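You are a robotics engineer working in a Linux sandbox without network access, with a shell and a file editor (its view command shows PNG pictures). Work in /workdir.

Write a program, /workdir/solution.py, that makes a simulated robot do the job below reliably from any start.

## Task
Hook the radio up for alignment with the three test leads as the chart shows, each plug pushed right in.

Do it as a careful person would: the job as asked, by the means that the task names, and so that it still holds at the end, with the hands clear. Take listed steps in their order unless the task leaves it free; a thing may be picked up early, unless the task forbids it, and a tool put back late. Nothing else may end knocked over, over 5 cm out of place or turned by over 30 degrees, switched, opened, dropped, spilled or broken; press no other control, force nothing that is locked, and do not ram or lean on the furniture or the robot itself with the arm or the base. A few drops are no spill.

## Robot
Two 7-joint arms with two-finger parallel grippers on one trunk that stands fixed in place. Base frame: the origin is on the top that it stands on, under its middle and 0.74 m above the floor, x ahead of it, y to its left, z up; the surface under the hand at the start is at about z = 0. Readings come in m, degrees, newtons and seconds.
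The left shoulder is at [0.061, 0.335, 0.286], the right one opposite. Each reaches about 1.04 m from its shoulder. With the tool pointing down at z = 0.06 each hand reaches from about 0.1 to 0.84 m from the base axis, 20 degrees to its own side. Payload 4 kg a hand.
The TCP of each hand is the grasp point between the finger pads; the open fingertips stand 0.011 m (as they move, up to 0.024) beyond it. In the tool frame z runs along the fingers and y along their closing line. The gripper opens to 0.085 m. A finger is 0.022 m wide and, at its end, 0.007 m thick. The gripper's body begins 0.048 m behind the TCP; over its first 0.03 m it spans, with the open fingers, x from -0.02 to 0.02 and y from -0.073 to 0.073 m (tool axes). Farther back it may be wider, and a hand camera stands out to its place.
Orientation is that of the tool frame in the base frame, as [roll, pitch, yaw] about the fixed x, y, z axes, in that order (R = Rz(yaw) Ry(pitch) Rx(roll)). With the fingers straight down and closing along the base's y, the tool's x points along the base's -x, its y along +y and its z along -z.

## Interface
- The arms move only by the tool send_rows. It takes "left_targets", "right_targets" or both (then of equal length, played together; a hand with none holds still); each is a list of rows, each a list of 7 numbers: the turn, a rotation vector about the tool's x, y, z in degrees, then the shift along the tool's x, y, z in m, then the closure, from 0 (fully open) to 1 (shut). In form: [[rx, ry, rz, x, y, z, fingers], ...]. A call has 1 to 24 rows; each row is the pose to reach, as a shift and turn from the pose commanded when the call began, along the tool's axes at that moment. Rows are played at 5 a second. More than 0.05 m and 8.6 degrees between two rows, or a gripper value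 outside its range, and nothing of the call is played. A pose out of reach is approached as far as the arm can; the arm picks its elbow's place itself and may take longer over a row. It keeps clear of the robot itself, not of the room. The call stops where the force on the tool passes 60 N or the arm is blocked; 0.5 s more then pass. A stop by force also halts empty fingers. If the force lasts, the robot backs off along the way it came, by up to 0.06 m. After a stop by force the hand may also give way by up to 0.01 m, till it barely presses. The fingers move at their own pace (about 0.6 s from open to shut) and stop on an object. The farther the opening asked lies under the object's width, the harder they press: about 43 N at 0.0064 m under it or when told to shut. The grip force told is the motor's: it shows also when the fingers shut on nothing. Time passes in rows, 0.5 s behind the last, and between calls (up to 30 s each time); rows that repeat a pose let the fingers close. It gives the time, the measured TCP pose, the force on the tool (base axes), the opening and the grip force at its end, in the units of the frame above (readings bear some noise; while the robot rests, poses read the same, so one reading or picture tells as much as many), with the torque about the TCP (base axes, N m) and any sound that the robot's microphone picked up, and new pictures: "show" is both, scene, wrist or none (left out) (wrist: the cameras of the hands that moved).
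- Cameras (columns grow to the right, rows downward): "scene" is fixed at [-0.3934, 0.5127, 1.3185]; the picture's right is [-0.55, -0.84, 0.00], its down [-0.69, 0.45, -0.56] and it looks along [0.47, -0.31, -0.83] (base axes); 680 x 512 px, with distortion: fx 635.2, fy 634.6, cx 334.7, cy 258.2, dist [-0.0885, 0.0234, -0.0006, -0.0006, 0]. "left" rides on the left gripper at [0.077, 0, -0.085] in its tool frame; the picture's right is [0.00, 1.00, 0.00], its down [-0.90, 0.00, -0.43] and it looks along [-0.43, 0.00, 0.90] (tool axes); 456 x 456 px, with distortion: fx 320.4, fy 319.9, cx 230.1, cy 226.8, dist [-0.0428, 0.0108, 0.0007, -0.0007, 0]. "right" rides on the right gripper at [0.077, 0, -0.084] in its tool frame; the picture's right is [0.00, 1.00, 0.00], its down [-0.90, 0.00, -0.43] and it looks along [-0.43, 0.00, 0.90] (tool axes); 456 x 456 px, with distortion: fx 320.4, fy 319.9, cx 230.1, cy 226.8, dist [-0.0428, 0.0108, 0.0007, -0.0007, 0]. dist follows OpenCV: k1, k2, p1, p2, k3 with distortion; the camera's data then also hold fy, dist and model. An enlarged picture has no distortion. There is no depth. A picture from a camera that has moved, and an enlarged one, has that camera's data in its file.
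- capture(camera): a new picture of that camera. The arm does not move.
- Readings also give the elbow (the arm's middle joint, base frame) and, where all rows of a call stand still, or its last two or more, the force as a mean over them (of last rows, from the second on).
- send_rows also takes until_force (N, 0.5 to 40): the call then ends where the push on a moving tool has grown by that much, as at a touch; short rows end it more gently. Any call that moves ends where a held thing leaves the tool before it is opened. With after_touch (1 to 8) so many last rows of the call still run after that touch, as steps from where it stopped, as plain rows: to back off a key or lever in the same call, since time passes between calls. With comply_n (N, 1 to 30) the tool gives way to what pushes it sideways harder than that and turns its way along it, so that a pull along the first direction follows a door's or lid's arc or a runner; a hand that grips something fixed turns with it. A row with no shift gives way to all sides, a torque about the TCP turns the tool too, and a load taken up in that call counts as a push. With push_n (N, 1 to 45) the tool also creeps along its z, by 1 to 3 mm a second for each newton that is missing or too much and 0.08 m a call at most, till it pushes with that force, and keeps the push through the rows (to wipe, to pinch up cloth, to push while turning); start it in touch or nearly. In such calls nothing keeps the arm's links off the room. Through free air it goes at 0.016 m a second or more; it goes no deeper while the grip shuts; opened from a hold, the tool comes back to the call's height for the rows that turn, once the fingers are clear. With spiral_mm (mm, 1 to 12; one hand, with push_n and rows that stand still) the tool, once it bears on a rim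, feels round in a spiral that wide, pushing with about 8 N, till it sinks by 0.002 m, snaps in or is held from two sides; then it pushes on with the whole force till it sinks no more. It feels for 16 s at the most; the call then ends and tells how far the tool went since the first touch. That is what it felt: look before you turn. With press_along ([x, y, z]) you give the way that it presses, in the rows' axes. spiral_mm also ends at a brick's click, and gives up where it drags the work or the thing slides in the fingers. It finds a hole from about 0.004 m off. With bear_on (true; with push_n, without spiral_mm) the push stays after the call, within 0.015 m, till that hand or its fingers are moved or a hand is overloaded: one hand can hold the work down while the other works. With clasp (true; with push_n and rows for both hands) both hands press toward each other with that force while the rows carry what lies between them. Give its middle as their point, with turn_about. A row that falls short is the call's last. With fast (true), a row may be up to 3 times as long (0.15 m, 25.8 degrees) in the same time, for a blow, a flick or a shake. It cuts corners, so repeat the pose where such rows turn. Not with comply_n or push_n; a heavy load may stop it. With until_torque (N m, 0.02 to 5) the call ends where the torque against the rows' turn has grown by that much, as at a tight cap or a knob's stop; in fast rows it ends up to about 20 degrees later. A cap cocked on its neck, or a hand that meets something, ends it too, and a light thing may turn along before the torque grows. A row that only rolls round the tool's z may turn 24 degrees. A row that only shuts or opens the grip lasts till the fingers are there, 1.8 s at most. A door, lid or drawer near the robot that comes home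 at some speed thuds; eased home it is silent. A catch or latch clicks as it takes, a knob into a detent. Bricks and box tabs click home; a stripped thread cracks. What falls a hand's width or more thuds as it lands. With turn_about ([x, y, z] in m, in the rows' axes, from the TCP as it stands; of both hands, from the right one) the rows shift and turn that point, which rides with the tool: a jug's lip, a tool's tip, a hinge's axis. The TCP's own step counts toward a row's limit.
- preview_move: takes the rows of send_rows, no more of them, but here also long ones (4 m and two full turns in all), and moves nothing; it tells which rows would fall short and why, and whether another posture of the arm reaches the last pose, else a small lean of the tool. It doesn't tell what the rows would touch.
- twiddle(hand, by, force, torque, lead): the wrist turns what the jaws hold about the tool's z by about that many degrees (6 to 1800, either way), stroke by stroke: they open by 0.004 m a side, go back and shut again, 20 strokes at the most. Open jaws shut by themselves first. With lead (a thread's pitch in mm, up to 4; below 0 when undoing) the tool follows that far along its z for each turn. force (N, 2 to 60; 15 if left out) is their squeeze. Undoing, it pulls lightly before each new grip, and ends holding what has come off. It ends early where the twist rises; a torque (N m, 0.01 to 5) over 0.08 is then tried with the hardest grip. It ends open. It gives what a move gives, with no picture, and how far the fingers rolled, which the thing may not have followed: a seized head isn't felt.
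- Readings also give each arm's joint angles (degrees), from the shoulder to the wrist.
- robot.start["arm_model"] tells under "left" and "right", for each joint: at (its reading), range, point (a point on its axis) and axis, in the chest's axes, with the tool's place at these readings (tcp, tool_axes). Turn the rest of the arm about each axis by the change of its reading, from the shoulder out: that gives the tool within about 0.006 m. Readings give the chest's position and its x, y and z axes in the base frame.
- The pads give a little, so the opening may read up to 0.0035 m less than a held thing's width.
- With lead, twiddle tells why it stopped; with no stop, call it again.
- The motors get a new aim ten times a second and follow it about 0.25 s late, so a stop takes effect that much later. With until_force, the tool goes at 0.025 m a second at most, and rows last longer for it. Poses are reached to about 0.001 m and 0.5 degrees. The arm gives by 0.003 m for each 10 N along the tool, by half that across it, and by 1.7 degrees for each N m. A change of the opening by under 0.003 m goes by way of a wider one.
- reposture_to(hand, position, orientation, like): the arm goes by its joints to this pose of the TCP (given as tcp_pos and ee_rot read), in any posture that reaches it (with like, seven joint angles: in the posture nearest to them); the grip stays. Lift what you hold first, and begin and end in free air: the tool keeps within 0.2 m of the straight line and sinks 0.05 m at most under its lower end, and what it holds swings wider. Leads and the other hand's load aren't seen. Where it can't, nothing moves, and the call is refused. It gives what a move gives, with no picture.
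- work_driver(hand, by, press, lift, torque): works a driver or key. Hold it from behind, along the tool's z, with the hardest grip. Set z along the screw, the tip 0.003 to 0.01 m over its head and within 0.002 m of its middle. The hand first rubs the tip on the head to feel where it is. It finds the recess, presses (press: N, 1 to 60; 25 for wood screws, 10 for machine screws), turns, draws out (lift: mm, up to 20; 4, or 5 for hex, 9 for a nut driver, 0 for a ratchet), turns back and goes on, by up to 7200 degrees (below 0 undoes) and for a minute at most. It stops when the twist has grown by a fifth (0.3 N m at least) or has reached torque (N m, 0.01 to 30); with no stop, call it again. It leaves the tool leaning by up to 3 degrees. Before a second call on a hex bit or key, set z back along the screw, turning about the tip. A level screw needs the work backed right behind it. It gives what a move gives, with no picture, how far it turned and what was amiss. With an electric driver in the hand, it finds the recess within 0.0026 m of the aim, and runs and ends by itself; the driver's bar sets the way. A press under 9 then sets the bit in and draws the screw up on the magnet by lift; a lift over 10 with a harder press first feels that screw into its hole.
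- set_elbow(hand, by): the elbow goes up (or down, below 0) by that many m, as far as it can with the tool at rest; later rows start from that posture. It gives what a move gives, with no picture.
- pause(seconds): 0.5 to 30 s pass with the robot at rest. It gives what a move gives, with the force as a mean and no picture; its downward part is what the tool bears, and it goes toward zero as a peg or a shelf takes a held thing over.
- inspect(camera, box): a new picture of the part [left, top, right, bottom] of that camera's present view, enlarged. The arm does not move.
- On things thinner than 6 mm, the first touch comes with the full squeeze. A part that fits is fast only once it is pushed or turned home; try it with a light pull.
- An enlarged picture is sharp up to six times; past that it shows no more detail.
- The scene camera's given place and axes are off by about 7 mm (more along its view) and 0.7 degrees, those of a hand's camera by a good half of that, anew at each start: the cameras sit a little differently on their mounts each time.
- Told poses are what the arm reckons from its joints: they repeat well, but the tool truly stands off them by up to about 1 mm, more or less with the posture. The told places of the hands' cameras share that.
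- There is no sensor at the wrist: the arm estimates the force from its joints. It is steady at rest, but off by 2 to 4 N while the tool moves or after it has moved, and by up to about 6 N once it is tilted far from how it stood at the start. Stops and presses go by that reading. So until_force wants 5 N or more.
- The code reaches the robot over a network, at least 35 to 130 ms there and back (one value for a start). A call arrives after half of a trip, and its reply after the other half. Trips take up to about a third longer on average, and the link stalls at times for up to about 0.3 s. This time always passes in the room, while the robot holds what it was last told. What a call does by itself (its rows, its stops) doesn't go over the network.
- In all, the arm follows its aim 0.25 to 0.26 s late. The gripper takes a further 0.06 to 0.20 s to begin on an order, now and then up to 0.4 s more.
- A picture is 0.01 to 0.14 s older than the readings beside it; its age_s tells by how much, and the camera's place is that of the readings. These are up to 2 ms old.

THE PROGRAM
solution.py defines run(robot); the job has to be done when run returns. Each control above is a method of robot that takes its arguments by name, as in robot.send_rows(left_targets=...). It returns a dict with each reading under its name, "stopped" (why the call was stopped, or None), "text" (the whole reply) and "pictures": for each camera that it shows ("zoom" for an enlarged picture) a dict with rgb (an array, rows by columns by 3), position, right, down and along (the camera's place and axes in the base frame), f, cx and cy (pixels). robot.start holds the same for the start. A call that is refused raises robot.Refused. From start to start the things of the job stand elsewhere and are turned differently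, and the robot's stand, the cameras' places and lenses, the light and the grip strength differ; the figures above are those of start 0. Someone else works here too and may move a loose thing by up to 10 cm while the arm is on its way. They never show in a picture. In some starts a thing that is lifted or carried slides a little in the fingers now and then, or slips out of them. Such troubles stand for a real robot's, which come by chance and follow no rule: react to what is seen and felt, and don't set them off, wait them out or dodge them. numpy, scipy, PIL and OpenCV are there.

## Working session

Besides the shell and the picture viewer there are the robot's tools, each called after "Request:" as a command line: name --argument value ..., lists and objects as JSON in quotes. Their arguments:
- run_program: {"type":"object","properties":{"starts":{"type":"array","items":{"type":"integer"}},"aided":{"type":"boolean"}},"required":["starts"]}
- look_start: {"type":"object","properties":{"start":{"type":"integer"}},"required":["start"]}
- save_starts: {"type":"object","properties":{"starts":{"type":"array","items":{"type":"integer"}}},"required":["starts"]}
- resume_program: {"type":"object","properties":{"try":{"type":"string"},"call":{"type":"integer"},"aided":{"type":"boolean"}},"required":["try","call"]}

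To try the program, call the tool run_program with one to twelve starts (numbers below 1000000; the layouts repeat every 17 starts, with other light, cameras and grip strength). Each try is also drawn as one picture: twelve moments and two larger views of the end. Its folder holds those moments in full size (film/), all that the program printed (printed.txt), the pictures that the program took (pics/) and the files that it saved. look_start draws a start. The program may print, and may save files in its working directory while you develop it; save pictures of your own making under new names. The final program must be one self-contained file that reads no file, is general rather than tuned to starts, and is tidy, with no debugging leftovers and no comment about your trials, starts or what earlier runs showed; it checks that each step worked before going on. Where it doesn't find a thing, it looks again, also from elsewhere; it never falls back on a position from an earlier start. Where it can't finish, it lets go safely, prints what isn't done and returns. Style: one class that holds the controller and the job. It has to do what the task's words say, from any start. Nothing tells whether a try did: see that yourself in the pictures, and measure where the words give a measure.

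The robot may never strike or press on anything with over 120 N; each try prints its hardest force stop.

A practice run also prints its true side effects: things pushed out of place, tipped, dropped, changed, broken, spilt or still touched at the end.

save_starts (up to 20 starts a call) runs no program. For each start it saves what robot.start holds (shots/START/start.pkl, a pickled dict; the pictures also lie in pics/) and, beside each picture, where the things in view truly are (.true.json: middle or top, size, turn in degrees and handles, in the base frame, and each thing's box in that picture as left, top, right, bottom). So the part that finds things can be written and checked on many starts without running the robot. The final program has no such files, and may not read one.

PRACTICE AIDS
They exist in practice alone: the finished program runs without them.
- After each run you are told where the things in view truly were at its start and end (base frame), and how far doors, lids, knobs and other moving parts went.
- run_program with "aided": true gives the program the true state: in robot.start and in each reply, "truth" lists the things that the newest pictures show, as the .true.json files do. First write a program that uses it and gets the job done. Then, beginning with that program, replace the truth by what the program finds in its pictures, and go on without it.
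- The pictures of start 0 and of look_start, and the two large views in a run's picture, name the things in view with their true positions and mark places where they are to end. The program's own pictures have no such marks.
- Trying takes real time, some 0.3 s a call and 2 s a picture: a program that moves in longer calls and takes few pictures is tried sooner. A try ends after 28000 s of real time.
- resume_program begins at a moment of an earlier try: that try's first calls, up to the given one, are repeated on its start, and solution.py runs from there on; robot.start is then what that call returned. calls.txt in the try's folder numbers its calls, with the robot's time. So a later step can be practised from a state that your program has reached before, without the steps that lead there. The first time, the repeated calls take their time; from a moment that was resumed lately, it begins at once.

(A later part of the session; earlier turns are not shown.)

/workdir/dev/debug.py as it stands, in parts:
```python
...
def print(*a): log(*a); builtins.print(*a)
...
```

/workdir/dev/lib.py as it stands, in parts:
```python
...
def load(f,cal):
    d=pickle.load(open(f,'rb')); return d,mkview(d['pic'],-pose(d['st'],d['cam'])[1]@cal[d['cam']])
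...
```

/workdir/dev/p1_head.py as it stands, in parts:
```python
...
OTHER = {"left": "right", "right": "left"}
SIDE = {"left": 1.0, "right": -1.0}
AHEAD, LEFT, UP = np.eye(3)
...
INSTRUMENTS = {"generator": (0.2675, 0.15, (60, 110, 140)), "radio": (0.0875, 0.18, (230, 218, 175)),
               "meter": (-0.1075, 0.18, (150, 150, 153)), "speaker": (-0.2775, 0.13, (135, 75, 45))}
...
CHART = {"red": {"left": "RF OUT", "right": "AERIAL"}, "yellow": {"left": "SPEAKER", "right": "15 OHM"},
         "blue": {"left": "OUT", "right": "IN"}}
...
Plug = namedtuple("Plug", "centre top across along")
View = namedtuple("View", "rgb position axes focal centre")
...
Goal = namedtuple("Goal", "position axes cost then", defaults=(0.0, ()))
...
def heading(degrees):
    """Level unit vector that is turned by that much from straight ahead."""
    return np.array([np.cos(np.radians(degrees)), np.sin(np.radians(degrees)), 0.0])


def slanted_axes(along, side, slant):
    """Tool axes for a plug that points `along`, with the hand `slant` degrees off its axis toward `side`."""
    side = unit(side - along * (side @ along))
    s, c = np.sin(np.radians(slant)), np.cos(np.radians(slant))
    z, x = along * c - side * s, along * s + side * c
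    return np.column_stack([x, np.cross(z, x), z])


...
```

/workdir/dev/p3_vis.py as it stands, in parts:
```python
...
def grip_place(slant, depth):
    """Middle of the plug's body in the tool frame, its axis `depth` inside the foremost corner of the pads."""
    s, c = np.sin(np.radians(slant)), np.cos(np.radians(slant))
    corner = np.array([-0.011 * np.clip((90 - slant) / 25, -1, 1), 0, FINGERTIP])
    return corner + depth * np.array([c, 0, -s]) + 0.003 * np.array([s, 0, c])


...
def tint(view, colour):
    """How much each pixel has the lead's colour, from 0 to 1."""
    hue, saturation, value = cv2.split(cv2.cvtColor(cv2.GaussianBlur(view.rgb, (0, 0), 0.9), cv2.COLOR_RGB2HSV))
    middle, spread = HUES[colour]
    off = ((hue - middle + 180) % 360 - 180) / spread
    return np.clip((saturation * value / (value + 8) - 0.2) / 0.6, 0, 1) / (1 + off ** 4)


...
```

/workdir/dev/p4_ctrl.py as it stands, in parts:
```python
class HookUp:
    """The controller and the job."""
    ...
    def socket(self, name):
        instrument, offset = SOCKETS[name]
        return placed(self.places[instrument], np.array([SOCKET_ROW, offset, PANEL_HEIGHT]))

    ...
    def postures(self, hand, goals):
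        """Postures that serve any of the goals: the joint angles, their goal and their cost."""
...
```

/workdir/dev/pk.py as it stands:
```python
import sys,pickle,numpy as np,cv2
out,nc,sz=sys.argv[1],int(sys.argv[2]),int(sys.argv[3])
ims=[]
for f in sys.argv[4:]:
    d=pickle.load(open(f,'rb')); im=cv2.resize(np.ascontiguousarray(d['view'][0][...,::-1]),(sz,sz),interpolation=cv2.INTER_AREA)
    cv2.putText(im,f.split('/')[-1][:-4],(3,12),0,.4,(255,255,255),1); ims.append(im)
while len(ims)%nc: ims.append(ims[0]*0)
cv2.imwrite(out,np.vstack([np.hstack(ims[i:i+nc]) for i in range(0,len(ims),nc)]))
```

Request:
resume_program --try "013_start11" --call 142 --aided true

```text
start 11: the program crashed; ended at 272 s after 3 calls; force stops 0; side effects: tr blue lead is still touched; picture: runs/016_start11/film.png
truly, at the start (base frame, m): red test lead middle [0.381, 0.43, 0.003]; red plug middle [0.291, 0.502, 0.007], turned -112.0 degrees; red plug middle [0.265, 0.452, 0.007], turned -114.0 degrees; yellow test lead middle [0.385, 0.387, 0.005]; yellow plug middle [0.26, 0.407, 0.007], turned -91.0 degrees; yellow plug middle [0.264, 0.351, 0.007], turned -84.0 degrees; blue test lead middle [0.392, -0.584, 0.003]; blue plug middle [0.273, -0.541, 0.007], turned -97.0 degrees; blue plug middle [0.266, -0.596, 0.007], turned -97.0 degrees; hook-up chart middle [0.448, -0.056, 0.133], turned -87.0 degrees; signal generator middle [0.235, 0.162, 0.046], turned -91.0 degrees; output meter middle [0.231, -0.213, 0.046], turned -91.0 degrees; portable radio middle [0.233, -0.018, 0.046], turned -91.0 degrees; test board middle [0.233, -0.106, 0.006], turned -91.0 degrees; test speaker middle [0.229, -0.383, 0.04], turned -91.0 degrees
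truly, at the end (base frame, m): red test lead middle [0.128, 0.076, 0.111]; red plug middle [0.194, 0.042, 0.084], turned 29.0 degrees; red plug middle [0.195, 0.124, 0.084], turned 110.0 degrees; yellow test lead middle [0.387, 0.377, 0.003]; yellow plug middle [0.263, 0.404, 0.007], turned -93.0 degrees; yellow plug middle [0.264, 0.35, 0.007], turned -89.0 degrees; blue test lead middle [0.152, -0.328, 0.176]; blue plug middle [0.189, -0.383, 0.074], turned 40.0 degrees; blue plug middle [0.191, -0.273, 0.074], turned 112.0 degrees; output meter middle [0.231, -0.214, 0.046], turned -91.0 degrees; test speaker middle [0.229, -0.384, 0.04], turned -91.0 degrees; test board middle [0.233, -0.107, 0.006], turned -91.0 degrees; portable radio middle [0.233, -0.019, 0.046], turned -91.0 degrees; hook-up chart middle [0.448, -0.056, 0.133], turned -87.0 degrees
Traceback (most recent call last):
  File "solution.py", line 1407, in run
    g=s.travel(hand,[Goal(*poses[0],0,(poses[1][0],))],'comb')
  File "solution.py", line 1376, in travel
    t=time.process_time(); n=s.robot.n; g=super().travel(hand,goals,what); A=s.pose(hand)[1]
                                          ~~~~~~~~~~~~~~^^^^^^^^^^^^^^^^^
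  File "solution.py", line 835, in travel
    raise Setback(f"the {hand} hand finds no way to {what}")
<run_path>.Setback: the left hand finds no way to comb
```

```bash
cd /workdir/runs; d=$(ls -d 0* | tail -1); echo $d; cat $d/log.txt | cut -c1-220; python3 ../dev/pk.py ../dev/v.png 3 400 $d/d*.pkl
```

```text
016_start11
  #142 270.4 right watch [ 0.247 -0.483  0.391] way 70 q [-97  26 -69  85   0 111 -45] w 0.0337 cpu 0.4Traceback (most recent call last):
  File "/workdir/runs/../dev/pk.py", line 5, in <module>
    d=pickle.load(open(f,'rb')); im=cv2.resize(np.ascontiguousarray(d['view'][0][...,::-1]),(sz,sz),interpolation=cv2.INTER_AREA)
                  ~~~~^^^^^^^^
FileNotFoundError: [Errno 2] No such file or directory: '016_start11/d*.pkl'
```

View /workdir/dev/v.png

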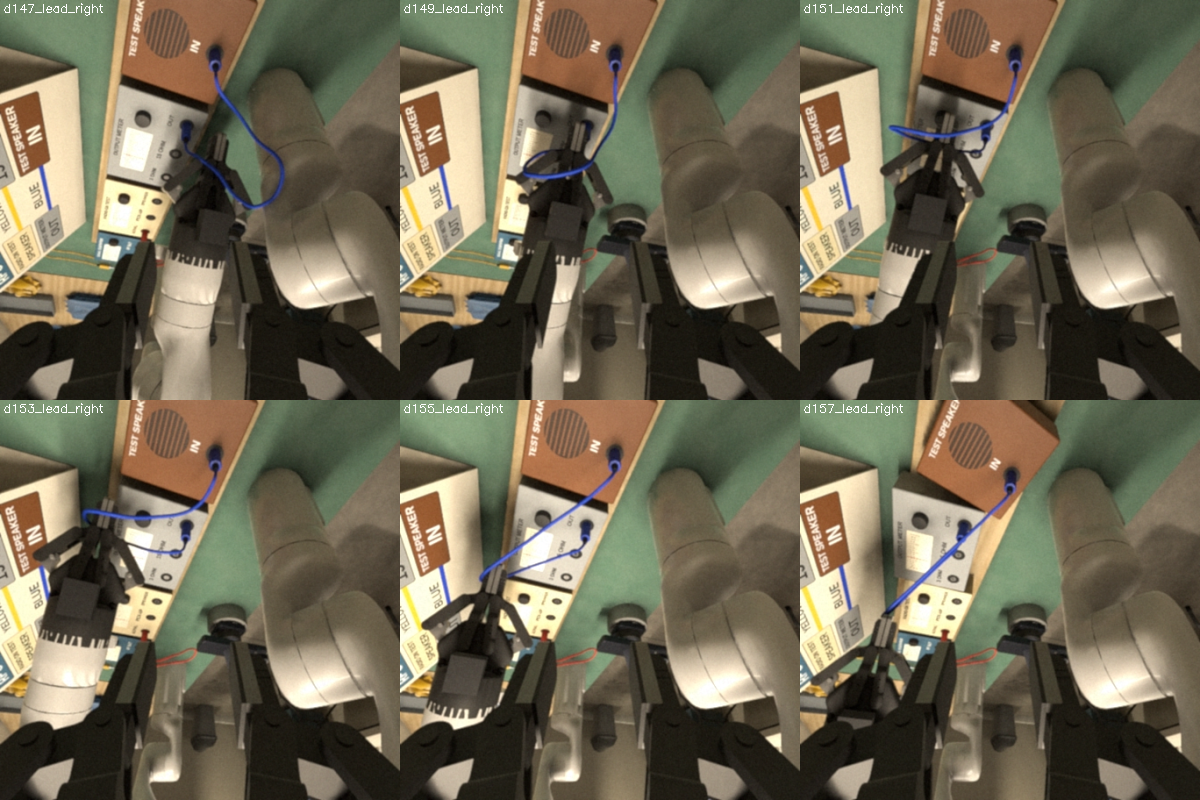

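```bash
cd /workdir/runs; ls; for d in 009* 010* 011* 012*; do echo == $d; cat $d/log.txt $d/printed.txt 2>/dev/null | grep -iE "plug \[|offer|lead middle|loop|AERIAL|RF OUT|OHM|SPEAKER| OUT| IN " | grep -v watch | cut -c1-130 | head -24; done
```

```text
002_start1
003_start0
004_start0
005_start0
006_start0
007_start0
008_start0
009_start0
010_start0
011_start0
012_start0
012_start11
012_start3
013_start11
014_start11
015_start11
016_start11
== 009_start0
== 010_start0
   > 147.3 [0.2019, -0.0738, 0.1036] [-179.6, 36.3, 49.3] F [-0.7, 1.9, -4.4] w 0.014 stopped in row 5 (left hand): it sank and be
== 011_start0
== 012_start0
  74.8 left the red plug [0.201 0.361 0.068] q [-26.  56. -30. 116.  20.  72. 157.] cost 0.0 w 0.0336 cpu 0.9
  93.7 left offer the lead [0.226 0.053 0.53 ] q [  4. -12. -47.  74.  -1.  95. 158.] cost 0.0 w 0.014 cpu 0.4
  126.5 right the hanging plug [0.303 0.003 0.246] q [-119.  -31. -128.  100.  -51.   90.  -39.] cost 0.1 w 0.0598 cpu 0.6
  146.0 right AERIAL [0.203 0.024 0.131] q [-108.  -35. -131.  124.  -68.   69.  -28.] cost 0.1 w 0.014 cpu 0.4
  172.6 left RF OUT [0.212 0.127 0.13 ] q [ -8.  32. -38. 126. -14.  48. -48.] cost 0.6 w 0.014 cpu 0.5
red lead: the red plug does not go into RF OUT
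  204.4 left RF OUT [0.213 0.126 0.13 ] q [ -8.  32. -38. 126. -14.  48. -48.] cost 0.6 w 0.014 cpu 0.4
red lead: the red plug does not go into RF OUT
  233.8 left RF OUT [0.214 0.124 0.13 ] q [ -3.  34. -38. 122.  -9.  52. -46.] cost 0.9 w 0.014 cpu 0.4
red lead: the red plug does not go into RF OUT
  260.4 left RF OUT [0.213 0.124 0.13 ] q [ -3.  34. -38. 122.  -9.  53. -47.] cost 0.9 w 0.014 cpu 0.4
red lead: the red plug does not go into RF OUT
  293.7 left RF OUT [0.212 0.126 0.13 ] q [ -8.  32. -38. 126. -14.  47. -48.] cost 0.6 w 0.014 cpu 0.4
red lead: the red plug does not go into RF OUT
  315.1 left RF OUT [0.214 0.125 0.13 ] q [ -4.  35. -39. 121.  -8.  53. -47.] cost 0.9 w 0.0136 cpu 0.4
red lead: the red plug does not go into RF OUT
  345.4 left RF OUT [0.214 0.124 0.13 ] q [ -4.  35. -39. 121.  -9.  53. -47.] cost 0.9 w 0.0136 cpu 0.4
red lead: the red plug does not go into RF OUT
  388.8 left offer the lead [ 0.26 -0.1   0.53] q [  14.    4.  -42.   72.  -17.   75. -145.] cost 0.4 w 0.0136 cpu 0.3
  424.2 left offer the lead [ 0.26 -0.1   0.53] q [  14.    4.  -42.   72.  -17.   75. -145.] cost 0.4 w 0.014 cpu 0.4
  458.3 left offer the lead [ 0.26  -0.1    0.531] q [  14.    4.  -42.   72.  -17.   75. -145.] cost 0.4 w 0.014 cpu 0.3
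  492.4 left offer the lead [ 0.259 -0.099  0.529] q [  14.    4.  -42.   73.  -17.   75. -145.] cost 0.4 w 0.014 cpu 0.4
  527.7 left offer the lead [ 0.26 -0.1   0.53] q [  14.    4.  -42.   72.  -17.   75. -145.] cost 0.4 w 0.0136 cpu 0.4
  563.3 left offer the lead [ 0.26 -0.1   0.53] q [  14.    4.  -42.   72.  -17.   75. -145.] cost 0.4 w 0.0136 cpu 0.4
== 012_start11
  70.7 left the red plug [0.301 0.436 0.067] q [-28.  66. -47. 100.  44.  97. 159.] cost 0.0 w 0.0344 cpu 0.8
  91.9 left offer the lead [0.225 0.01  0.53 ] q [-21. -10. -74.  70.  -2.  95. 155.] cost 0.6 w 0.014 cpu 0.4
  125.0 right the hanging plug [ 0.294 -0.057  0.247] q [  2.  21. -26. 106. -26.  68. -59.] cost 0.1 w 0.0599 cpu 0.6
  145.6 right AERIAL [0.202 0.031 0.131] q [ 17.  31. -32. 124. -38.  31. -62.] cost 0.1 w 0.0148 cpu 0.5
  163.3 left RF OUT [0.209 0.135 0.13 ] q [-11.  33. -41. 127. -12.  47. -49.] cost 0.6 w 0.014 cpu 0.4
  194.9 right the blue plug [ 0.315 -0.602  0.067] q [ -19.   65.   23.   74.    5.   92. -150.] cost 0.0 w 0.0337 cpu 0.8
  216.3 right offer the lead [ 0.24  -0.175  0.529] q [ -10.  -28.   -3.   95.  -34.   97. -122.] cost 0.4 w 0.014 cpu 0.4
  250.5 left the hanging plug [ 0.288 -0.101  0.254] q [ 12.  35. -45.  91. -13.  59. -90.] cost 0.1 w 0.0596 cpu 0.7
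  263.7 left OUT [ 0.198 -0.26   0.15 ] q [  40.   47.  -36.   87.  -11.   37. -105.] cost 0.1 w 0.0148 cpu 0.6
  287.9 right IN [ 0.2   -0.395  0.151] q [-21.  24.  22. 127. -12.  67.   3.] cost 0.1 w 0.014 cpu 0.5
  322.0 left the yellow plug [0.314 0.4   0.068] q [   7.   58.   21.   94.   -3.   84. -160.] cost 0.0 w 0.0344 cpu 0.9
  344.8 left offer the lead [ 0.26  -0.1    0.529] q [  47.   13.  -17.   54.   -5.   95. -154.] cost 0.0 w 0.014 cpu 0.4
  378.2 right the hanging plug [ 0.288 -0.18   0.245] q [  3.  15.  -1. 113. -26.  78. -37.] cost 0.1 w 0.0596 cpu 0.6
  389.5 right 15 OHM [ 0.204 -0.212  0.15 ] q [ 12.  25. -10. 123.  -9.  66. -16.] cost 1.4 w 0.014 cpu 0.5
  412.1 left SPEAKER [ 0.207 -0.068  0.151] q [ 24.  37. -32. 106. -22.  49. -66.] cost 0.6 w 0.014 cpu 0.6
== 012_start3
  77.9 left the red plug [0.287 0.546 0.068] q [  -2.   59.   27.   96.    9.   75. -147.] cost 0.0 w 0.0344 cpu 0.8
  98.6 left offer the lead [0.241 0.17  0.529] q [  10.  -28.    2.   94.  -25.   90. -134.] cost 0.4 w 0.014 cpu 0.4
  132.3 right the hanging plug [0.3   0.102 0.253] q [ 25.  31. -23.  89. -26.  64. -78.] cost 0.1 w 0.06 cpu 0.7
  143.9 right AERIAL [0.198 0.126 0.13 ] q [ 32.  36. -29. 111. -35.  32. -75.] cost 0.1 w 0.014 cpu 0.7
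  164.2 left RF OUT [0.209 0.229 0.131] q [ 23.  25.  26. 132. -29.  62.  -3.] cost 0.6 w 0.014 cpu 0.4
  193.8 right the blue plug [ 0.383 -0.422  0.069] q [  13.   58.   22.   86.    4.   83. -152.] cost 0.5 w 0.0344 cpu 0.7
  212.9 right offer the lead [ 0.241 -0.174  0.529] q [  13.  -28.    4.   95.  -25.   90. -134.] cost 0.4 w 0.014 cpu 0.4
  246.7 left the hanging plug [ 0.299 -0.104  0.256] q [ 44.  28.   6.  89. -40.  72. -67.] cost 0.1 w 0.06 cpu 0.7
  257.8 left OUT [ 0.192 -0.166  0.149] q [ 56.  33.   1. 106. -54.  45. -64.] cost 0.1 w 0.014 cpu 0.7
  283.7 right IN [ 0.197 -0.295  0.149] q [ 20.  29.  44. 130. -23.  72.  12.] cost 0.6 w 0.014 cpu 0.5
  317.9 left the yellow plug [0.196 0.547 0.068] q [ -15.   64.   46.   99.  -14.   82. -138.] cost 0.0 w 0.0344 cpu 0.9
  342.0 left offer the lead [ 0.26  -0.077  0.528] q [  32.   12.  -34.   57.   -2.   95. -155.] cost 0.2 w 0.014 cpu 0.4
  375.4 right the hanging plug [ 0.288 -0.157  0.245] q [ 35.  16.  34. 114. -33.  82. -31.] cost 0.1 w 0.06 cpu 0.7
  386.9 right 15 OHM [ 0.197 -0.116  0.151] q [ 48.  28.  19. 117. -26.  71. -12.] cost 1.4 w 0.014 cpu 0.5
  409.4 left SPEAKER [0.202 0.029 0.15 ] q [  9.  32. -37. 118. -20.  48. -58.] cost 0.6 w 0.014 cpu 0.4
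```

```bash
cd /workdir/runs; python3 - <<'E'
import pickle,glob,json
for r in ('012_start0','012_start11','012_start3'):
    fs=sorted(glob.glob(r+'/d*.pkl')); first={};last={}
    for f in fs:
        d=pickle.load(open(f,'rb'))
        for c in ('red','blue','yellow'):
            P=[t['centre'] for t in d['truth'] if t['name']==c+' plug']; L=[t['centre'] for t in d['truth'] if t['name']==c+' test lead']
            if len(P)==2 and c not in first: first[c]=P
            if L: last[c]=L
    print(r)
    for c in first: print('  ',c,first[c],'->',last.get(c))
E
cat ../dev/layouts.txt | cut -c1-200 | head -40
```

```text
012_start0
   red [[0.16, 0.415, 0.007], [0.162, 0.36, 0.007]] -> [[0.322, 0.39, 0.157]]
   blue [[0.279, -0.527, 0.007], [0.278, -0.582, 0.007]] -> [[0.402, -0.556, 0.003]]
   yellow [[0.282, 0.374, 0.007], [0.254, 0.326, 0.007]] -> [[0.382, 0.288, 0.003]]
012_start11
   red [[0.291, 0.502, 0.007], [0.265, 0.452, 0.007]] -> [[0.23, 0.099, 0.111]]
   blue [[0.273, -0.541, 0.007], [0.266, -0.596, 0.007]] -> [[0.153, -0.309, 0.173]]
   yellow [[0.26, 0.407, 0.007], [0.264, 0.351, 0.007]] -> [[0.235, -0.143, 0.108]]
012_start3
   red [[0.251, 0.602, 0.007], [0.249, 0.554, 0.007]] -> [[0.125, 0.17, 0.11]]
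   blue [[0.342, -0.44, 0.007], [0.363, -0.491, 0.007]] -> [[0.117, -0.226, 0.11]]
   yellow [[0.152, 0.526, 0.007], [0.179, 0.478, 0.007]] -> [[0.147, -0.067, 0.169]]
0 cam [-0.3934  0.5127  1.3185] 635.2 (512, 680, 3) L [0.4338, 0.1538, 0.2838] [180.0, 0.0, -179.9] R [0.4193, -0.1888, 0.3813] [180.0, 0.0, -180.0] [-0.0001, -0.0, 0.2859] [0.06, 0.33, -0.1283] 320.4
     blue plug [0.278, -0.582, 0.007] [0.014, 0.014, 0.072] -91.0
     blue plug [0.279, -0.527, 0.007] [0.014, 0.014, 0.072] -91.0
     hook-up chart [0.446, -0.091, 0.133] [0.42, 0.193, 0.265] -89.0
     output meter [0.229, -0.22, 0.046] [0.18, 0.13, 0.068] -91.0
     portable radio [0.234, -0.025, 0.046] [0.18, 0.13, 0.068] -91.0
     red plug [0.16, 0.415, 0.007] [0.014, 0.014, 0.052] -88.0
     red plug [0.162, 0.36, 0.007] [0.014, 0.014, 0.052] -88.0
     signal generator [0.239, 0.155, 0.046] [0.15, 0.13, 0.068] -91.0
     test board [0.232, -0.113, 0.006] [0.7, 0.17, 0.012] -91.0
     test speaker [0.225, -0.39, 0.04] [0.13, 0.13, 0.056] -91.0
     yellow plug [0.254, 0.326, 0.007] [0.014, 0.014, 0.072] -119.0
     yellow plug [0.282, 0.374, 0.007] [0.014, 0.014, 0.072] -120.0
1 cam [-0.2303 -0.564   0.9678] 451.1 (512, 680, 3) L [0.4151, 0.198, 0.2749] [-180.0, 0.0, -180.0] R [0.2576, -0.6151, 0.3073] [180.0, 0.1, 179.9] [0.0, 0.0, 0.2855] [0.06, 0.33, -0.1283] 320.4 (456,
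     blue plug [0.117, -0.516, 0.007] [0.014, 0.014, 0.072] -63.0
     blue plug [0.142, -0.565, 0.007] [0.014, 0.014, 0.072] -63.0
     hook-up chart [0.44, -0.143, 0.133] [0.42, 0.193, 0.265] -91.0
     portable radio [0.223, -0.035, 0.046] [0.18, 0.13, 0.068] -90.0
     red plug [0.264, 0.485, 0.007] [0.014, 0.014, 0.052] -89.0
     red plug [0.266, 0.43, 0.007] [0.014, 0.014, 0.052] -89.0
     signal generator [0.222, 0.145, 0.046] [0.15, 0.13, 0.068] -90.0
     test speaker [0.225, -0.4, 0.04] [0.13, 0.13, 0.056] -90.0
     yellow plug [0.347, 0.419, 0.007] [0.014, 0.014, 0.072] -85.0
     yellow plug [0.353, 0.365, 0.007] [0.014, 0.014, 0.072] -83.0
2 cam [-0.2496  0.6752  1.0695] 482.7 (512, 680, 3) L [0.2072, 0.7821, 0.296] [-179.9, 0.0, -179.9] R [0.376, 0.014, 0.3416] [-180.0, 0.0, 180.0] [0.0001, 0.0, 0.286] [0.06, 0.33, -0.1283] 320.4 (456,
     blue plug [0.167, -0.415, 0.007] [0.014, 0.014, 0.072] -64.0
     blue plug [0.192, -0.464, 0.007] [0.014, 0.014, 0.072] -64.0
     folded blue t-shirt [0.238, 0.988, 0.029] [0.286, 0.372, 0.02] -89.0
     folded blue t-shirt [0.245, 0.991, 0.009] [0.286, 0.372, 0.02] -91.0
     hook-up chart [0.444, 0.036, 0.133] [0.42, 0.193, 0.265] -91.0
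     output meter [0.23, -0.052, 0.046] [0.18, 0.13, 0.068] -90.0
     portable radio [0.23, 0.143, 0.046] [0.18, 0.13, 0.068] -90.0
     red plug [0.167, 0.576, 0.007] [0.014, 0.014, 0.052] -120.0
     red plug [0.195, 0.624, 0.007] [0.014, 0.014, 0.052] -120.0
     test board [0.23, 0.055, 0.006] [0.7, 0.17, 0.012] -90.0
     test speaker [0.23, -0.222, 0.04] [0.13, 0.13, 0.056] -90.0
     yellow plug [0.308, 0.546, 0.007] [0.014, 0.014, 0.072] -84.0
     yellow plug [0.314, 0.492, 0.007] [0.014, 0.014, 0.072] -84.0
3 cam [-0.0947  0.0071  0.7977] 375.1 (512, 680, 3) L [0.0985, 0.7996, 0.2859] [-179.9, 0.0, -180.0] R [0.3762, 0.0084, 0.3638] [180.0, 0.0, -180.0] [0.0001, -0.0002, 0.2858] [0.06, 0.33, -0.1283] 320
     blue plug [0.342, -0.44, 0.007] [0.014, 0.014, 0.072] -68.0
```

```bash
cd /workdir/dev; cat mock.py; cat aided.py | head -70
```

```text
import sys,pickle,json,numpy as np; sys.path.insert(0,'.')
import solution as S
from solution import *
Rot=Rotation
class M:
    class Refused(Exception): pass
    def __init__(s,i):
        s.start=pickle.load(open(f'shots/{i%17}/start.pkl','rb')); s.arms={h:S.read_arm(s.start,h) for h in S.HANDS}; s.st=dict(s.start)
        th={}
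        for c in ['scene','left','right']:
            for t in json.load(open(f'shots/{i%17}/pics/000_{c}.true.json'))['things']: th[(t['name'],tuple(t['centre']))]=t
        s.T=list(th.values()); s.st['text']='snap'
    def set(s,h,q):
        p,R,_,_=S.arm_frames(s.arms[h],q); s.st[h+'_tcp_pos']=p[0].round(4).tolist(); s.st[h+'_ee_rot']=Rot.from_matrix(R[0]).as_euler('xyz',degrees=True).tolist(); s.st[h+'_joint angles']=np.ravel(q).round(1).tolist()
    def send_rows(s,**k):
        for h in S.HANDS:
            if h+'_targets' in k:
                r=np.array(k[h+'_targets']); q=np.array(s.st[h+'_joint angles']); p,R,_,_=S.arm_frames(s.arms[h],q)
                d=np.diff(np.vstack([np.zeros(7),r]),axis=0); assert len(r)<=24 and norm(d[:,3:6]).max()<.05 and norm(d[:,:3]).max()<8.6,(len(r),norm(d[:,3:6]).max(),norm(d[:,:3]).max())
                T,ok=S.arm_follow(s.arms[h],q,(p+r[:,3:6]@R[0].T)[None],(R[0]@Rot.from_rotvec(r[:,:3],degrees=True).as_matrix())[None]); s.set(h,T[0,-1]); s.st[h+'_width']=max(.014,.085*(1-r[-1,6])); s.st['time']=round(s.st['time']+len(r)/5+.6,1)
                if joint_room(s.arms[h],T).min()<1: print('   LIMIT')
        return s.st
    def reposture_to(s,hand,position,orientation,like): print('   (reposture)'); s.set(hand,np.array(like)); return s.st
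    def inspect(s,**k): return {'truth':s.T}
    def pause(s,**k): return s.st
class K(Aided):
    def look_again(s,h,p): return p
    def plugs(s,T):
        H=[h for h in HANDS if s.held[h] is not None]
        if not H: return super().plugs(T)
        P=[s.held_plug(h) for h in H]; tcp,axes=s.pose(H[0])
        return P+[Plug(tcp-.04*unit(axes[:,0]*[1,1,0])-UP*HANG_DROP,-UP)]
    def push_home(s,h,gap):
        s.slide(h,s.pose(h)[0]-UP*(gap+PIN_LENGTH[s.colour])); return True,True
for i in map(int,sys.argv[1:]):
    print('=== start',i); k=K(M(i))
    try: k.run()
    except Setback as e: print('FAIL',e)
    print('=== seated',len(k.seated))

import pickle, time
class Aided(HookUp):
    n=0
    def truth(s,cam,tag,target=None,span=0.1):
        bx=[0,0,456,456] if cam!='scene' else [0,0,680,512]
        if target is not None:
            tcp,axes=s.pose(cam); p,C=s.mounts[cam]; q=(axes@C).T@(target-tcp-axes@p); w=int(np.clip(320*span/q[2],76,456))
            l,t=np.clip(228+320*q[:2]/q[2]-w/2,0,456-w).astype(int).tolist(); bx=[l,t,l+w,t+w]
        rep=s.robot.inspect(camera=cam,box=bx); s.n+=1
        if 'pictures' in rep:
            pickle.dump(dict(pic=rep['pictures']['zoom'],truth=rep['truth'],cam=cam,colour=s.colour,held={h:None if g is None else tuple(g) for h,g in s.held.items()},target=target,st={k:v for k,v in s.state.items() if k.startswith(('left','right','time'))}),open(f'd{s.n:03d}_{tag}_{cam}.pkl','wb'))
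        return rep['truth']
    def plugs(s,T,hint=None):
        out=[]
        for t in T:
            if t['name']==s.colour+' plug':
                ti=np.radians(t['tilt']); d=heading(t['yaw']+270)*np.sin(ti)-UP*np.cos(ti)
                if t['tilt']<30: d=-UP
                out.append(Plug(np.array(t['centre'])-d*(PIN_LENGTH[s.colour]-.01)/2,d))
        return out
    def travel(s,hand,goals,what):
        t=time.process_time(); g=super().travel(hand,goals,what)
        print(f"  {s.state['time']} {hand} {what} {s.pose(hand)[0].round(3)} q {s.joints(hand).round()} cost {g.cost:.1f} w {s.width(hand)} cpu {time.process_time()-t:.1f}"); return g
    def send(s,hand,*a,**k):
        r=super().send(hand,*a,**k)
        if 'heard' in r['text'] or r['stopped']: print('   !',r['time'],r['stopped'],r.get('heard'))
        return r
    def push_home(s,hand,gap):
        r=super().push_home(hand,gap); print('   push',r,s.force(hand)); s.truth(hand,'home',s.held_plug(hand).centre,.09); return r
    def close_on(s,hand,plug):
        super().close_on(hand,plug); s.truth(hand,'grip',s.held_plug(hand).centre+plug.along*.01,.09)
    def note(s,T):
        for t in T:
            pl=np.array([*t['centre'][:2],t.get('yaw',0)+90])
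            if t['name']=='test board': s.board=pl
            if t['name']=='hook-up chart': s.chart=np.r_[placed(pl,np.array([-.0965,0,0]))[:2],pl[2]]
            for k in INSTRUMENTS:
                if k in t['name']:
                    s.places[k]=pl
                    if s.board is None: s.board=np.r_[placed(pl,-LEFT*INSTRUMENTS[k][0])[:2],pl[2]]
        for k in INSTRUMENTS: s.places.setdefault(k,np.r_[placed(s.board,LEFT*INSTRUMENTS[k][0])[:2],s.board[2]])
    def survey(s):
        s.note(s.truth('scene','survey'))
        for hand in HANDS[::-1]:
            s.park(OTHER[hand])
            tg=np.array([s.board[0]-.03,SIDE[hand]*.08+s.board[1]*.5,PANEL_HEIGHT])
            for ways,leans,dist in [((150,165,180),(10,20),.36),((100,115),(0,10),.27),((30,45,60),(20,30),.27)]:
                s.travel(hand,[s.view_goal(hand,tg,slanted_axes(-UP,heading(SIDE[hand]*w),l),dist) for w in ways for l in leans],'survey')
                s.note(s.truth(hand,'survey'))
    def search(s):
        hand='right' if s.colour=='blue' else 'left'
        s.park(OTHER[hand]); s.set_opening(hand,FULL_OPENING)
        tg=np.array([.25,s.board[1]+SIDE[hand]*.48,0])
        s.travel(hand,[s.view_goal(hand,tg,slanted_axes(-UP,heading(w),l),.45,abs(l+15)/10+abs(a)*3,a) for w in range(0,360,30) for l in (-15,0) for a in(-.25,0,.25)],'search')
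        P=s.plugs(s.truth(hand,'search'))
        if not P: P=s.plugs(s.truth('scene','search'))
        if not P: raise Setback('none')
        s.truth(hand,'far',P[0].centre,.11)
        return [p for p in P if all(norm(p.centre-s.socket(n))>.02 for n in s.seated)]
    def look_again(s,hand,plug):
        P=s.plugs(s.truth(hand,'near',plug.centre,.11))
        if not P: raise Setback('gone')
        return min(P,key=lambda p:norm(p.centre-plug.centre))
    def watch_hanging(s,hand):
        tcp,axes=s.pose(OTHER[hand]); tg=tcp-.04*unit(axes[:,0]*[1,1,0])-UP*HANG_DROP
        s.travel(hand,[s.view_goal(hand,tg,slanted_axes(-UP,heading(SIDE[hand]*w),l),.25,abs(w-50)/50+abs(l-40)/20) for w in range(-15,120,15) for l in (30,40,50)],'watch')
        s.truth(hand,'swing'); s.wait(25)
        P=s.plugs(s.truth(hand,'hang',tg,.2))
        if not P: raise Setback('no hanging plug')
```

```bash
cd /workdir/dev; cat > t.py <<'E'
import pickle
exec(''.join(open(f).read() for f in 'p1_head.py p2_room.py p3_vis.py p4_ctrl.py p5_see.py p6_job.py'.split()))
class R: start=pickle.load(open('../shots/0/start.pkl','rb'))
s=HookUp(R); s.colour='blue'
for yb in (-.12,-.06,0,.06,.12):
  s.board=np.array([.23,yb,0]); s.chart=np.array([.34,yb,0]); s.places={n:np.r_[.23,yb+v[0],0] for n,v in INSTRUMENTS.items()}
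  for c,ends in CHART.items():
    for hand,name in ends.items():
        s.state['left_joint angles']=[15,-8,36,107,5,80,-25]; s.state['right_joint angles']=[-21,-6,5,106,1,80,-19]
        s.state[hand+'_width']=.014
        al=np.array([np.sin(np.radians(35)),0,np.cos(np.radians(35))])
        s.held={hand:Plug(grip_place(35,.007),np.cross(LEFT,al),LEFT,al),OTHER[hand]:None}
        gs=[]
        ways=range(0,271,15)
        for way in ways:
            axes=slanted_axes(-UP,heading(SIDE[hand]*way),35); home=s.socket(name)+UP*.016-axes@s.held[hand].centre
            gs.append(Goal(home+UP*.05,axes,0,(home,home-.06*axes[:,2])))
        q,w,cost=s.postures(hand,gs)
        print(f'{yb:5.2f} {name:8s}{hand:6s}{s.socket(name)[1]:6.2f}',' '.join(f'{cost[w==k].min():3.0f}' if (w==k).any() else '  .' for k in range(len(gs))))
print(' '*26,' '.join(f'{w:3d}' for w in ways))
E
python3 t.py; grep -E "radio" layouts.txt | awk '{print $4}' | tr '\n' ' '
```

```text
-0.12 RF OUT  left    0.11   0   0   0   1   .   .   .   .   .   .   .   .   .   .   .   .   .   0   0
-0.12 AERIAL  right   0.03   0   0   0   0   1   .   .   .   .   .   .   .   .   .   .   0   .   .   0
-0.12 SPEAKER left   -0.09   0   0   0   0   0   1   .   .   .   .   .   .   .   .   1   .   .   .   2
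-0.12 15 OHM  right  -0.23   0   0   1   2   .   .   .   .   .   .   .   .   .   .   .   .   1   1   0
-0.12 OUT     left   -0.29   1   0   0   0   0   0   0   0   .   .   .   .   .   .   .   .   .   .   .
-0.12 IN      right  -0.40   0   0   0   0   0   0   1   2   .   .   .   .   .   .   .   .   .   .   .
-0.06 RF OUT  left    0.17   0   0   1   2   .   .   .   .   .   .   .   .   .   .   .   .   .   0   0
-0.06 AERIAL  right   0.09   0   0   0   0   0   1   .   .   .   .   .   .   .   .   1   .   .   .   2
-0.06 SPEAKER left   -0.03   0   0   0   0   1   .   .   .   .   .   .   .   .   .   .   0   .   .   0
-0.06 15 OHM  right  -0.17   0   0   1   2   .   .   .   .   .   .   .   .   .   .   .   .   .   0   0
-0.06 OUT     left   -0.23   0   0   0   0   0   0   0   0   0   .   .   .   .   .   .   .   .   .   .
-0.06 IN      right  -0.34   0   0   0   1   1   2   .   .   .   .   .   .   .   .   .   .   .   .   .
 0.00 RF OUT  left    0.23   0   0   1   2   .   .   .   .   .   .   .   .   .   .   .   .   1   1   0
 0.00 AERIAL  right   0.15   0   0   0   0   0   0   1   1   .   .   .   .   .   2   .   .   .   .   .
 0.00 SPEAKER left    0.03   0   0   0   0   2   .   .   .   .   .   .   .   .   .   .   .   0   0   0
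 0.00 15 OHM  right  -0.11   0   0   0   1   .   .   .   .   .   .   .   .   .   .   .   .   .   0   0
 0.00 OUT     left   -0.17   0   0   0   0   0   0   0   1   .   .   .   .   .   .   .   .   .   .   .
 0.00 IN      right  -0.28   0   0   1   1   2   .   .   .   .   .   .   .   .   .   .   .   .   .   1
 0.06 RF OUT  left    0.29   0   0   1   1   2   .   .   .   .   .   .   .   .   .   .   .   .   .   2
 0.06 AERIAL  right   0.21   0   0   0   0   0   0   0   0   0   .   .   .   .   .   .   .   .   .   .
 0.06 SPEAKER left    0.09   0   0   0   1   .   .   .   .   .   .   .   .   .   .   .   .   .   0   0
 0.06 15 OHM  right  -0.05   0   0   0   1   2   .   .   .   .   .   .   .   .   .   .   .   0   0   0
 0.06 OUT     left   -0.11   0   0   0   0   0   1   2   .   .   .   .   .   .   .   .   .   .   .   3
 0.06 IN      right  -0.22   0   0   1   2   .   .   .   .   .   .   .   .   .   .   .   .   1   1   0
 0.12 RF OUT  left    0.35   0   0   0   1   1   1   .   .   .   .   .   .   .   .   .   .   .   .   .
 0.12 AERIAL  right   0.27   1   0   0   0   0   0   0   0   1   .   .   .   .   .   .   .   .   .   .
 0.12 SPEAKER left    0.15   0   0   1   1   .   .   .   .   .   .   .   .   .   .   .   .   .   0   0
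 0.12 15 OHM  right   0.01   0   0   0   0   1   .   .   .   .   .   .   .   .   .   .   1   0   0   0
 0.12 OUT     left   -0.05   0   0   0   0   1   2   .   .   .   .   .   .   .   .   .   .   .   .   0
 0.12 IN      right  -0.16   0   0   1   2   .   .   .   .   .   .   .   .   .   .   .   .   .   0   0
                             0  15  30  45  60  75  90 105 120 135 150 165 180 195 210 225 240 255 270
-0.025, -0.035, 0.143, 0.077, 0.079, 0.095, 0.205, 0.208, 0.166, 0.005, -0.123, -0.018, -0.108, 0.002, 0.002, 0.006, 
```

```bash
cd /workdir/runs/013_start11; python3 ../../dev/pk.py ../../dev/v.png 3 400 d008* d076* d146* d126* d128* d122*
```

```text
(no output)
```

View /workdir/dev/v.png

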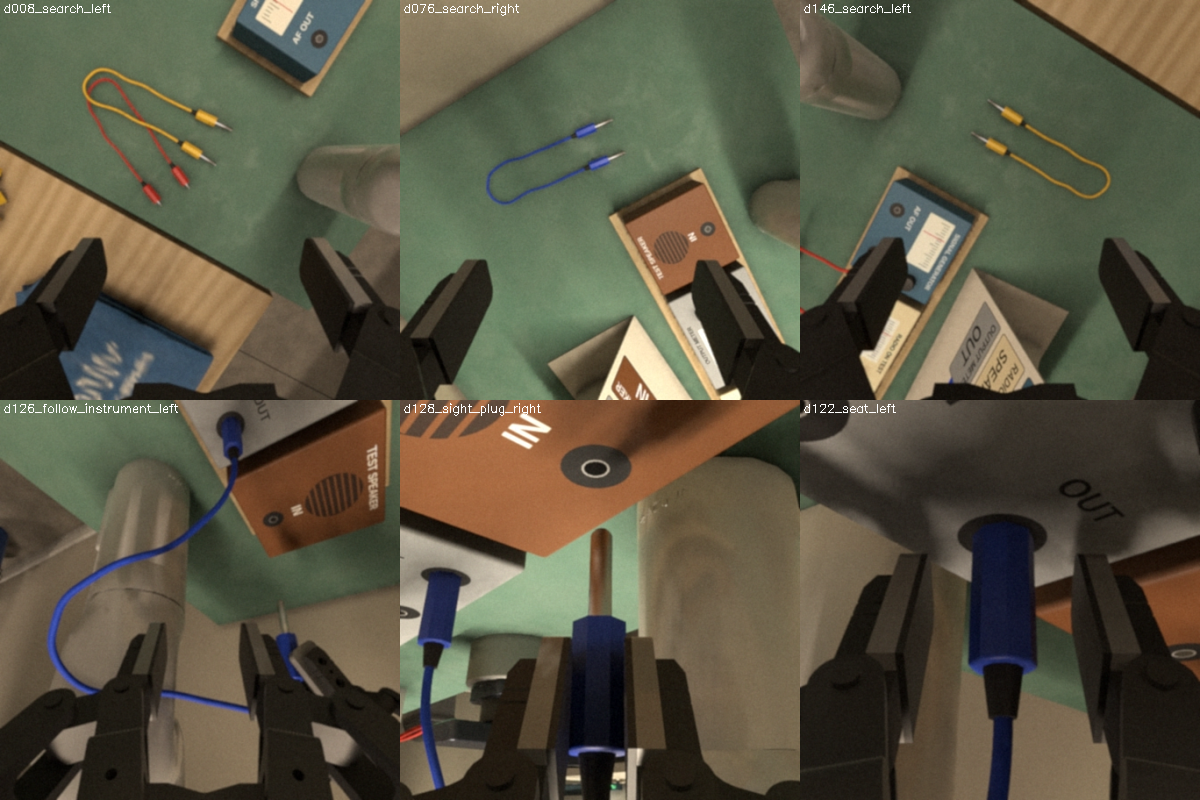

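```bash
cd /workdir/dev; cat lib.py; cat > t.py <<'E'
exec(open('/workdir/dev/lib.py').read())
import pickle
ims=[]
for f in ('d146_search_left','d008_search_left','d076_search_right'):
    d=pickle.load(open(f'/workdir/runs/013_start11/{f}.pkl','rb')); view=View(np.float32(d['view'][0]),*d['view'][1:]); colour=d['colour']; distance=.42
    shrink = min(1.0, 1000 * distance / view.focal)
    shade = cv2.resize(tint(view, colour), None, fx=shrink, fy=shrink, interpolation=cv2.INTER_AREA)
    scale = shrink * view.focal / distance
    thin, wide = [cv2.getStructuringElement(cv2.MORPH_ELLIPSE, (int(size * scale) | 1,) * 2) for size in (0.0085, 0.04)]
    thick = cv2.morphologyEx(shade, cv2.MORPH_OPEN, thin) - cv2.morphologyEx(shade, cv2.MORPH_OPEN, wide)
    print(shade.shape,scale,thin.shape,view.position)
    ims.append(np.vstack([cv2.resize(x,(400,400))[:280] for x in (shade,thick)]))
cv2.imwrite('/workdir/dev/v.png',np.hstack(ims)*255)
E
python3 t.py
```

```text
import pickle,glob,json,sys,time
for _f in ('p1_head','p2_room','p3_vis'): exec(compile(open(f'/workdir/dev/{_f}.py').read(),_f,'exec'))
np.set_printoptions(suppress=True,linewidth=200,precision=2)
def mkview(p,shift=np.zeros(3)):
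    rgb=p['rgb']
    if 'dist' in p:
        K=np.array([[p['f'],0,p['cx']],[0,p['fy'],p['cy']],[0,0,1]]); K2=K.copy(); K2[1,1]=p['f']
        rgb=cv2.undistort(rgb,K,np.array(p['dist']),None,K2)
    A=picture_axes(p)
    return View(np.float32(rgb),np.array(p['position'])+shift,A,p['f'],np.array([p['cx'],p['cy']]))
def pose(st,h): return np.array(st[h+'_tcp_pos']),Rotation.from_euler('xyz',st[h+'_ee_rot'],degrees=True).as_matrix()
def draw(view,shapes,text='',gamma=.7,size=None):
    im=np.ascontiguousarray((255*(view.rgb[...,::-1]/255)**gamma).astype(np.uint8))
    for c in shapes:
        w,n=(plug_outline if len(c)==64 else outline)(view,c)
        for p in project(view,w@c): cv2.circle(im,tuple(int(round(x*16)) for x in np.clip(p,-1e4,1e4)),10,(0,255,0),-1,cv2.LINE_AA,4)
    if size: im=cv2.resize(im,(size,size),interpolation=cv2.INTER_AREA)
    cv2.putText(im,text,(3,12),0,.4,(255,0,255),1); return im
def mont(ims,nc,out='/workdir/dev/v.png'):
    ims=list(ims)
    while len(ims)%nc: ims.append(ims[0]*0)
    cv2.imwrite(out,np.vstack([np.hstack(ims[i:i+nc]) for i in range(0,len(ims),nc)]))
def tplaces(T):
    out={}
    for t in T:
        for k in INSTRUMENTS:
            if k in t['name']: out[k]=np.array([*t['centre'][:2],t.get('yaw',0)+90])
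    return out
def tsock(places,name):
    k,o=SOCKETS[name]; return placed(places[k],np.array([SOCKET_ROW,o,PANEL_HEIGHT]))
def calib(run):
    out={}
    for h,k in (('right',2),('left',5)):
        d=pickle.load(open(glob.glob(f'{run}/d00{k}_*')[0],'rb')); out[h]=see_fingers(mkview(d['pic']),*pose(d['st'],h))
    return out
def load(f,cal):
    d=pickle.load(open(f,'rb')); return d,mkview(d['pic'],-pose(d['st'],d['cam'])[1]@cal[d['cam']])
def tplugs(T,colour):
    out=[]
    for t in T:
        if t['name']==colour+' plug':
            ti=np.radians(t['tilt']); d=heading(t['yaw']+270)*np.sin(ti)-UP*np.cos(ti)
            if t['tilt']<30: d=-UP
            out.append((plug_at(np.array(t['centre'])-d*(PIN_LENGTH[colour]-.01)/2,d),t))
    return out
DBG={}
def tplace(T,name):
    t=[t for t in T if t['name']==name][0]; return np.array([*t['centre'][:2],t['yaw']+90])
def tchart(T):
    pl=tplace(T,'hook-up chart'); return np.r_[placed(pl,np.array([-.0965,0,0]))[:2],pl[2]]
(456, 456) 735.2380952380953 (7, 7) [0.29 0.35 0.45]
(456, 456) 735.2380952380953 (7, 7) [0.26 0.4  0.45]
(456, 456) 735.2380952380953 (7, 7) [ 0.27 -0.56  0.45][ WARN:0@0.215] global loadsave.cpp:1063 imwrite_ Unsupported depth image for selected encoder is fallbacked to CV_8U.
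```

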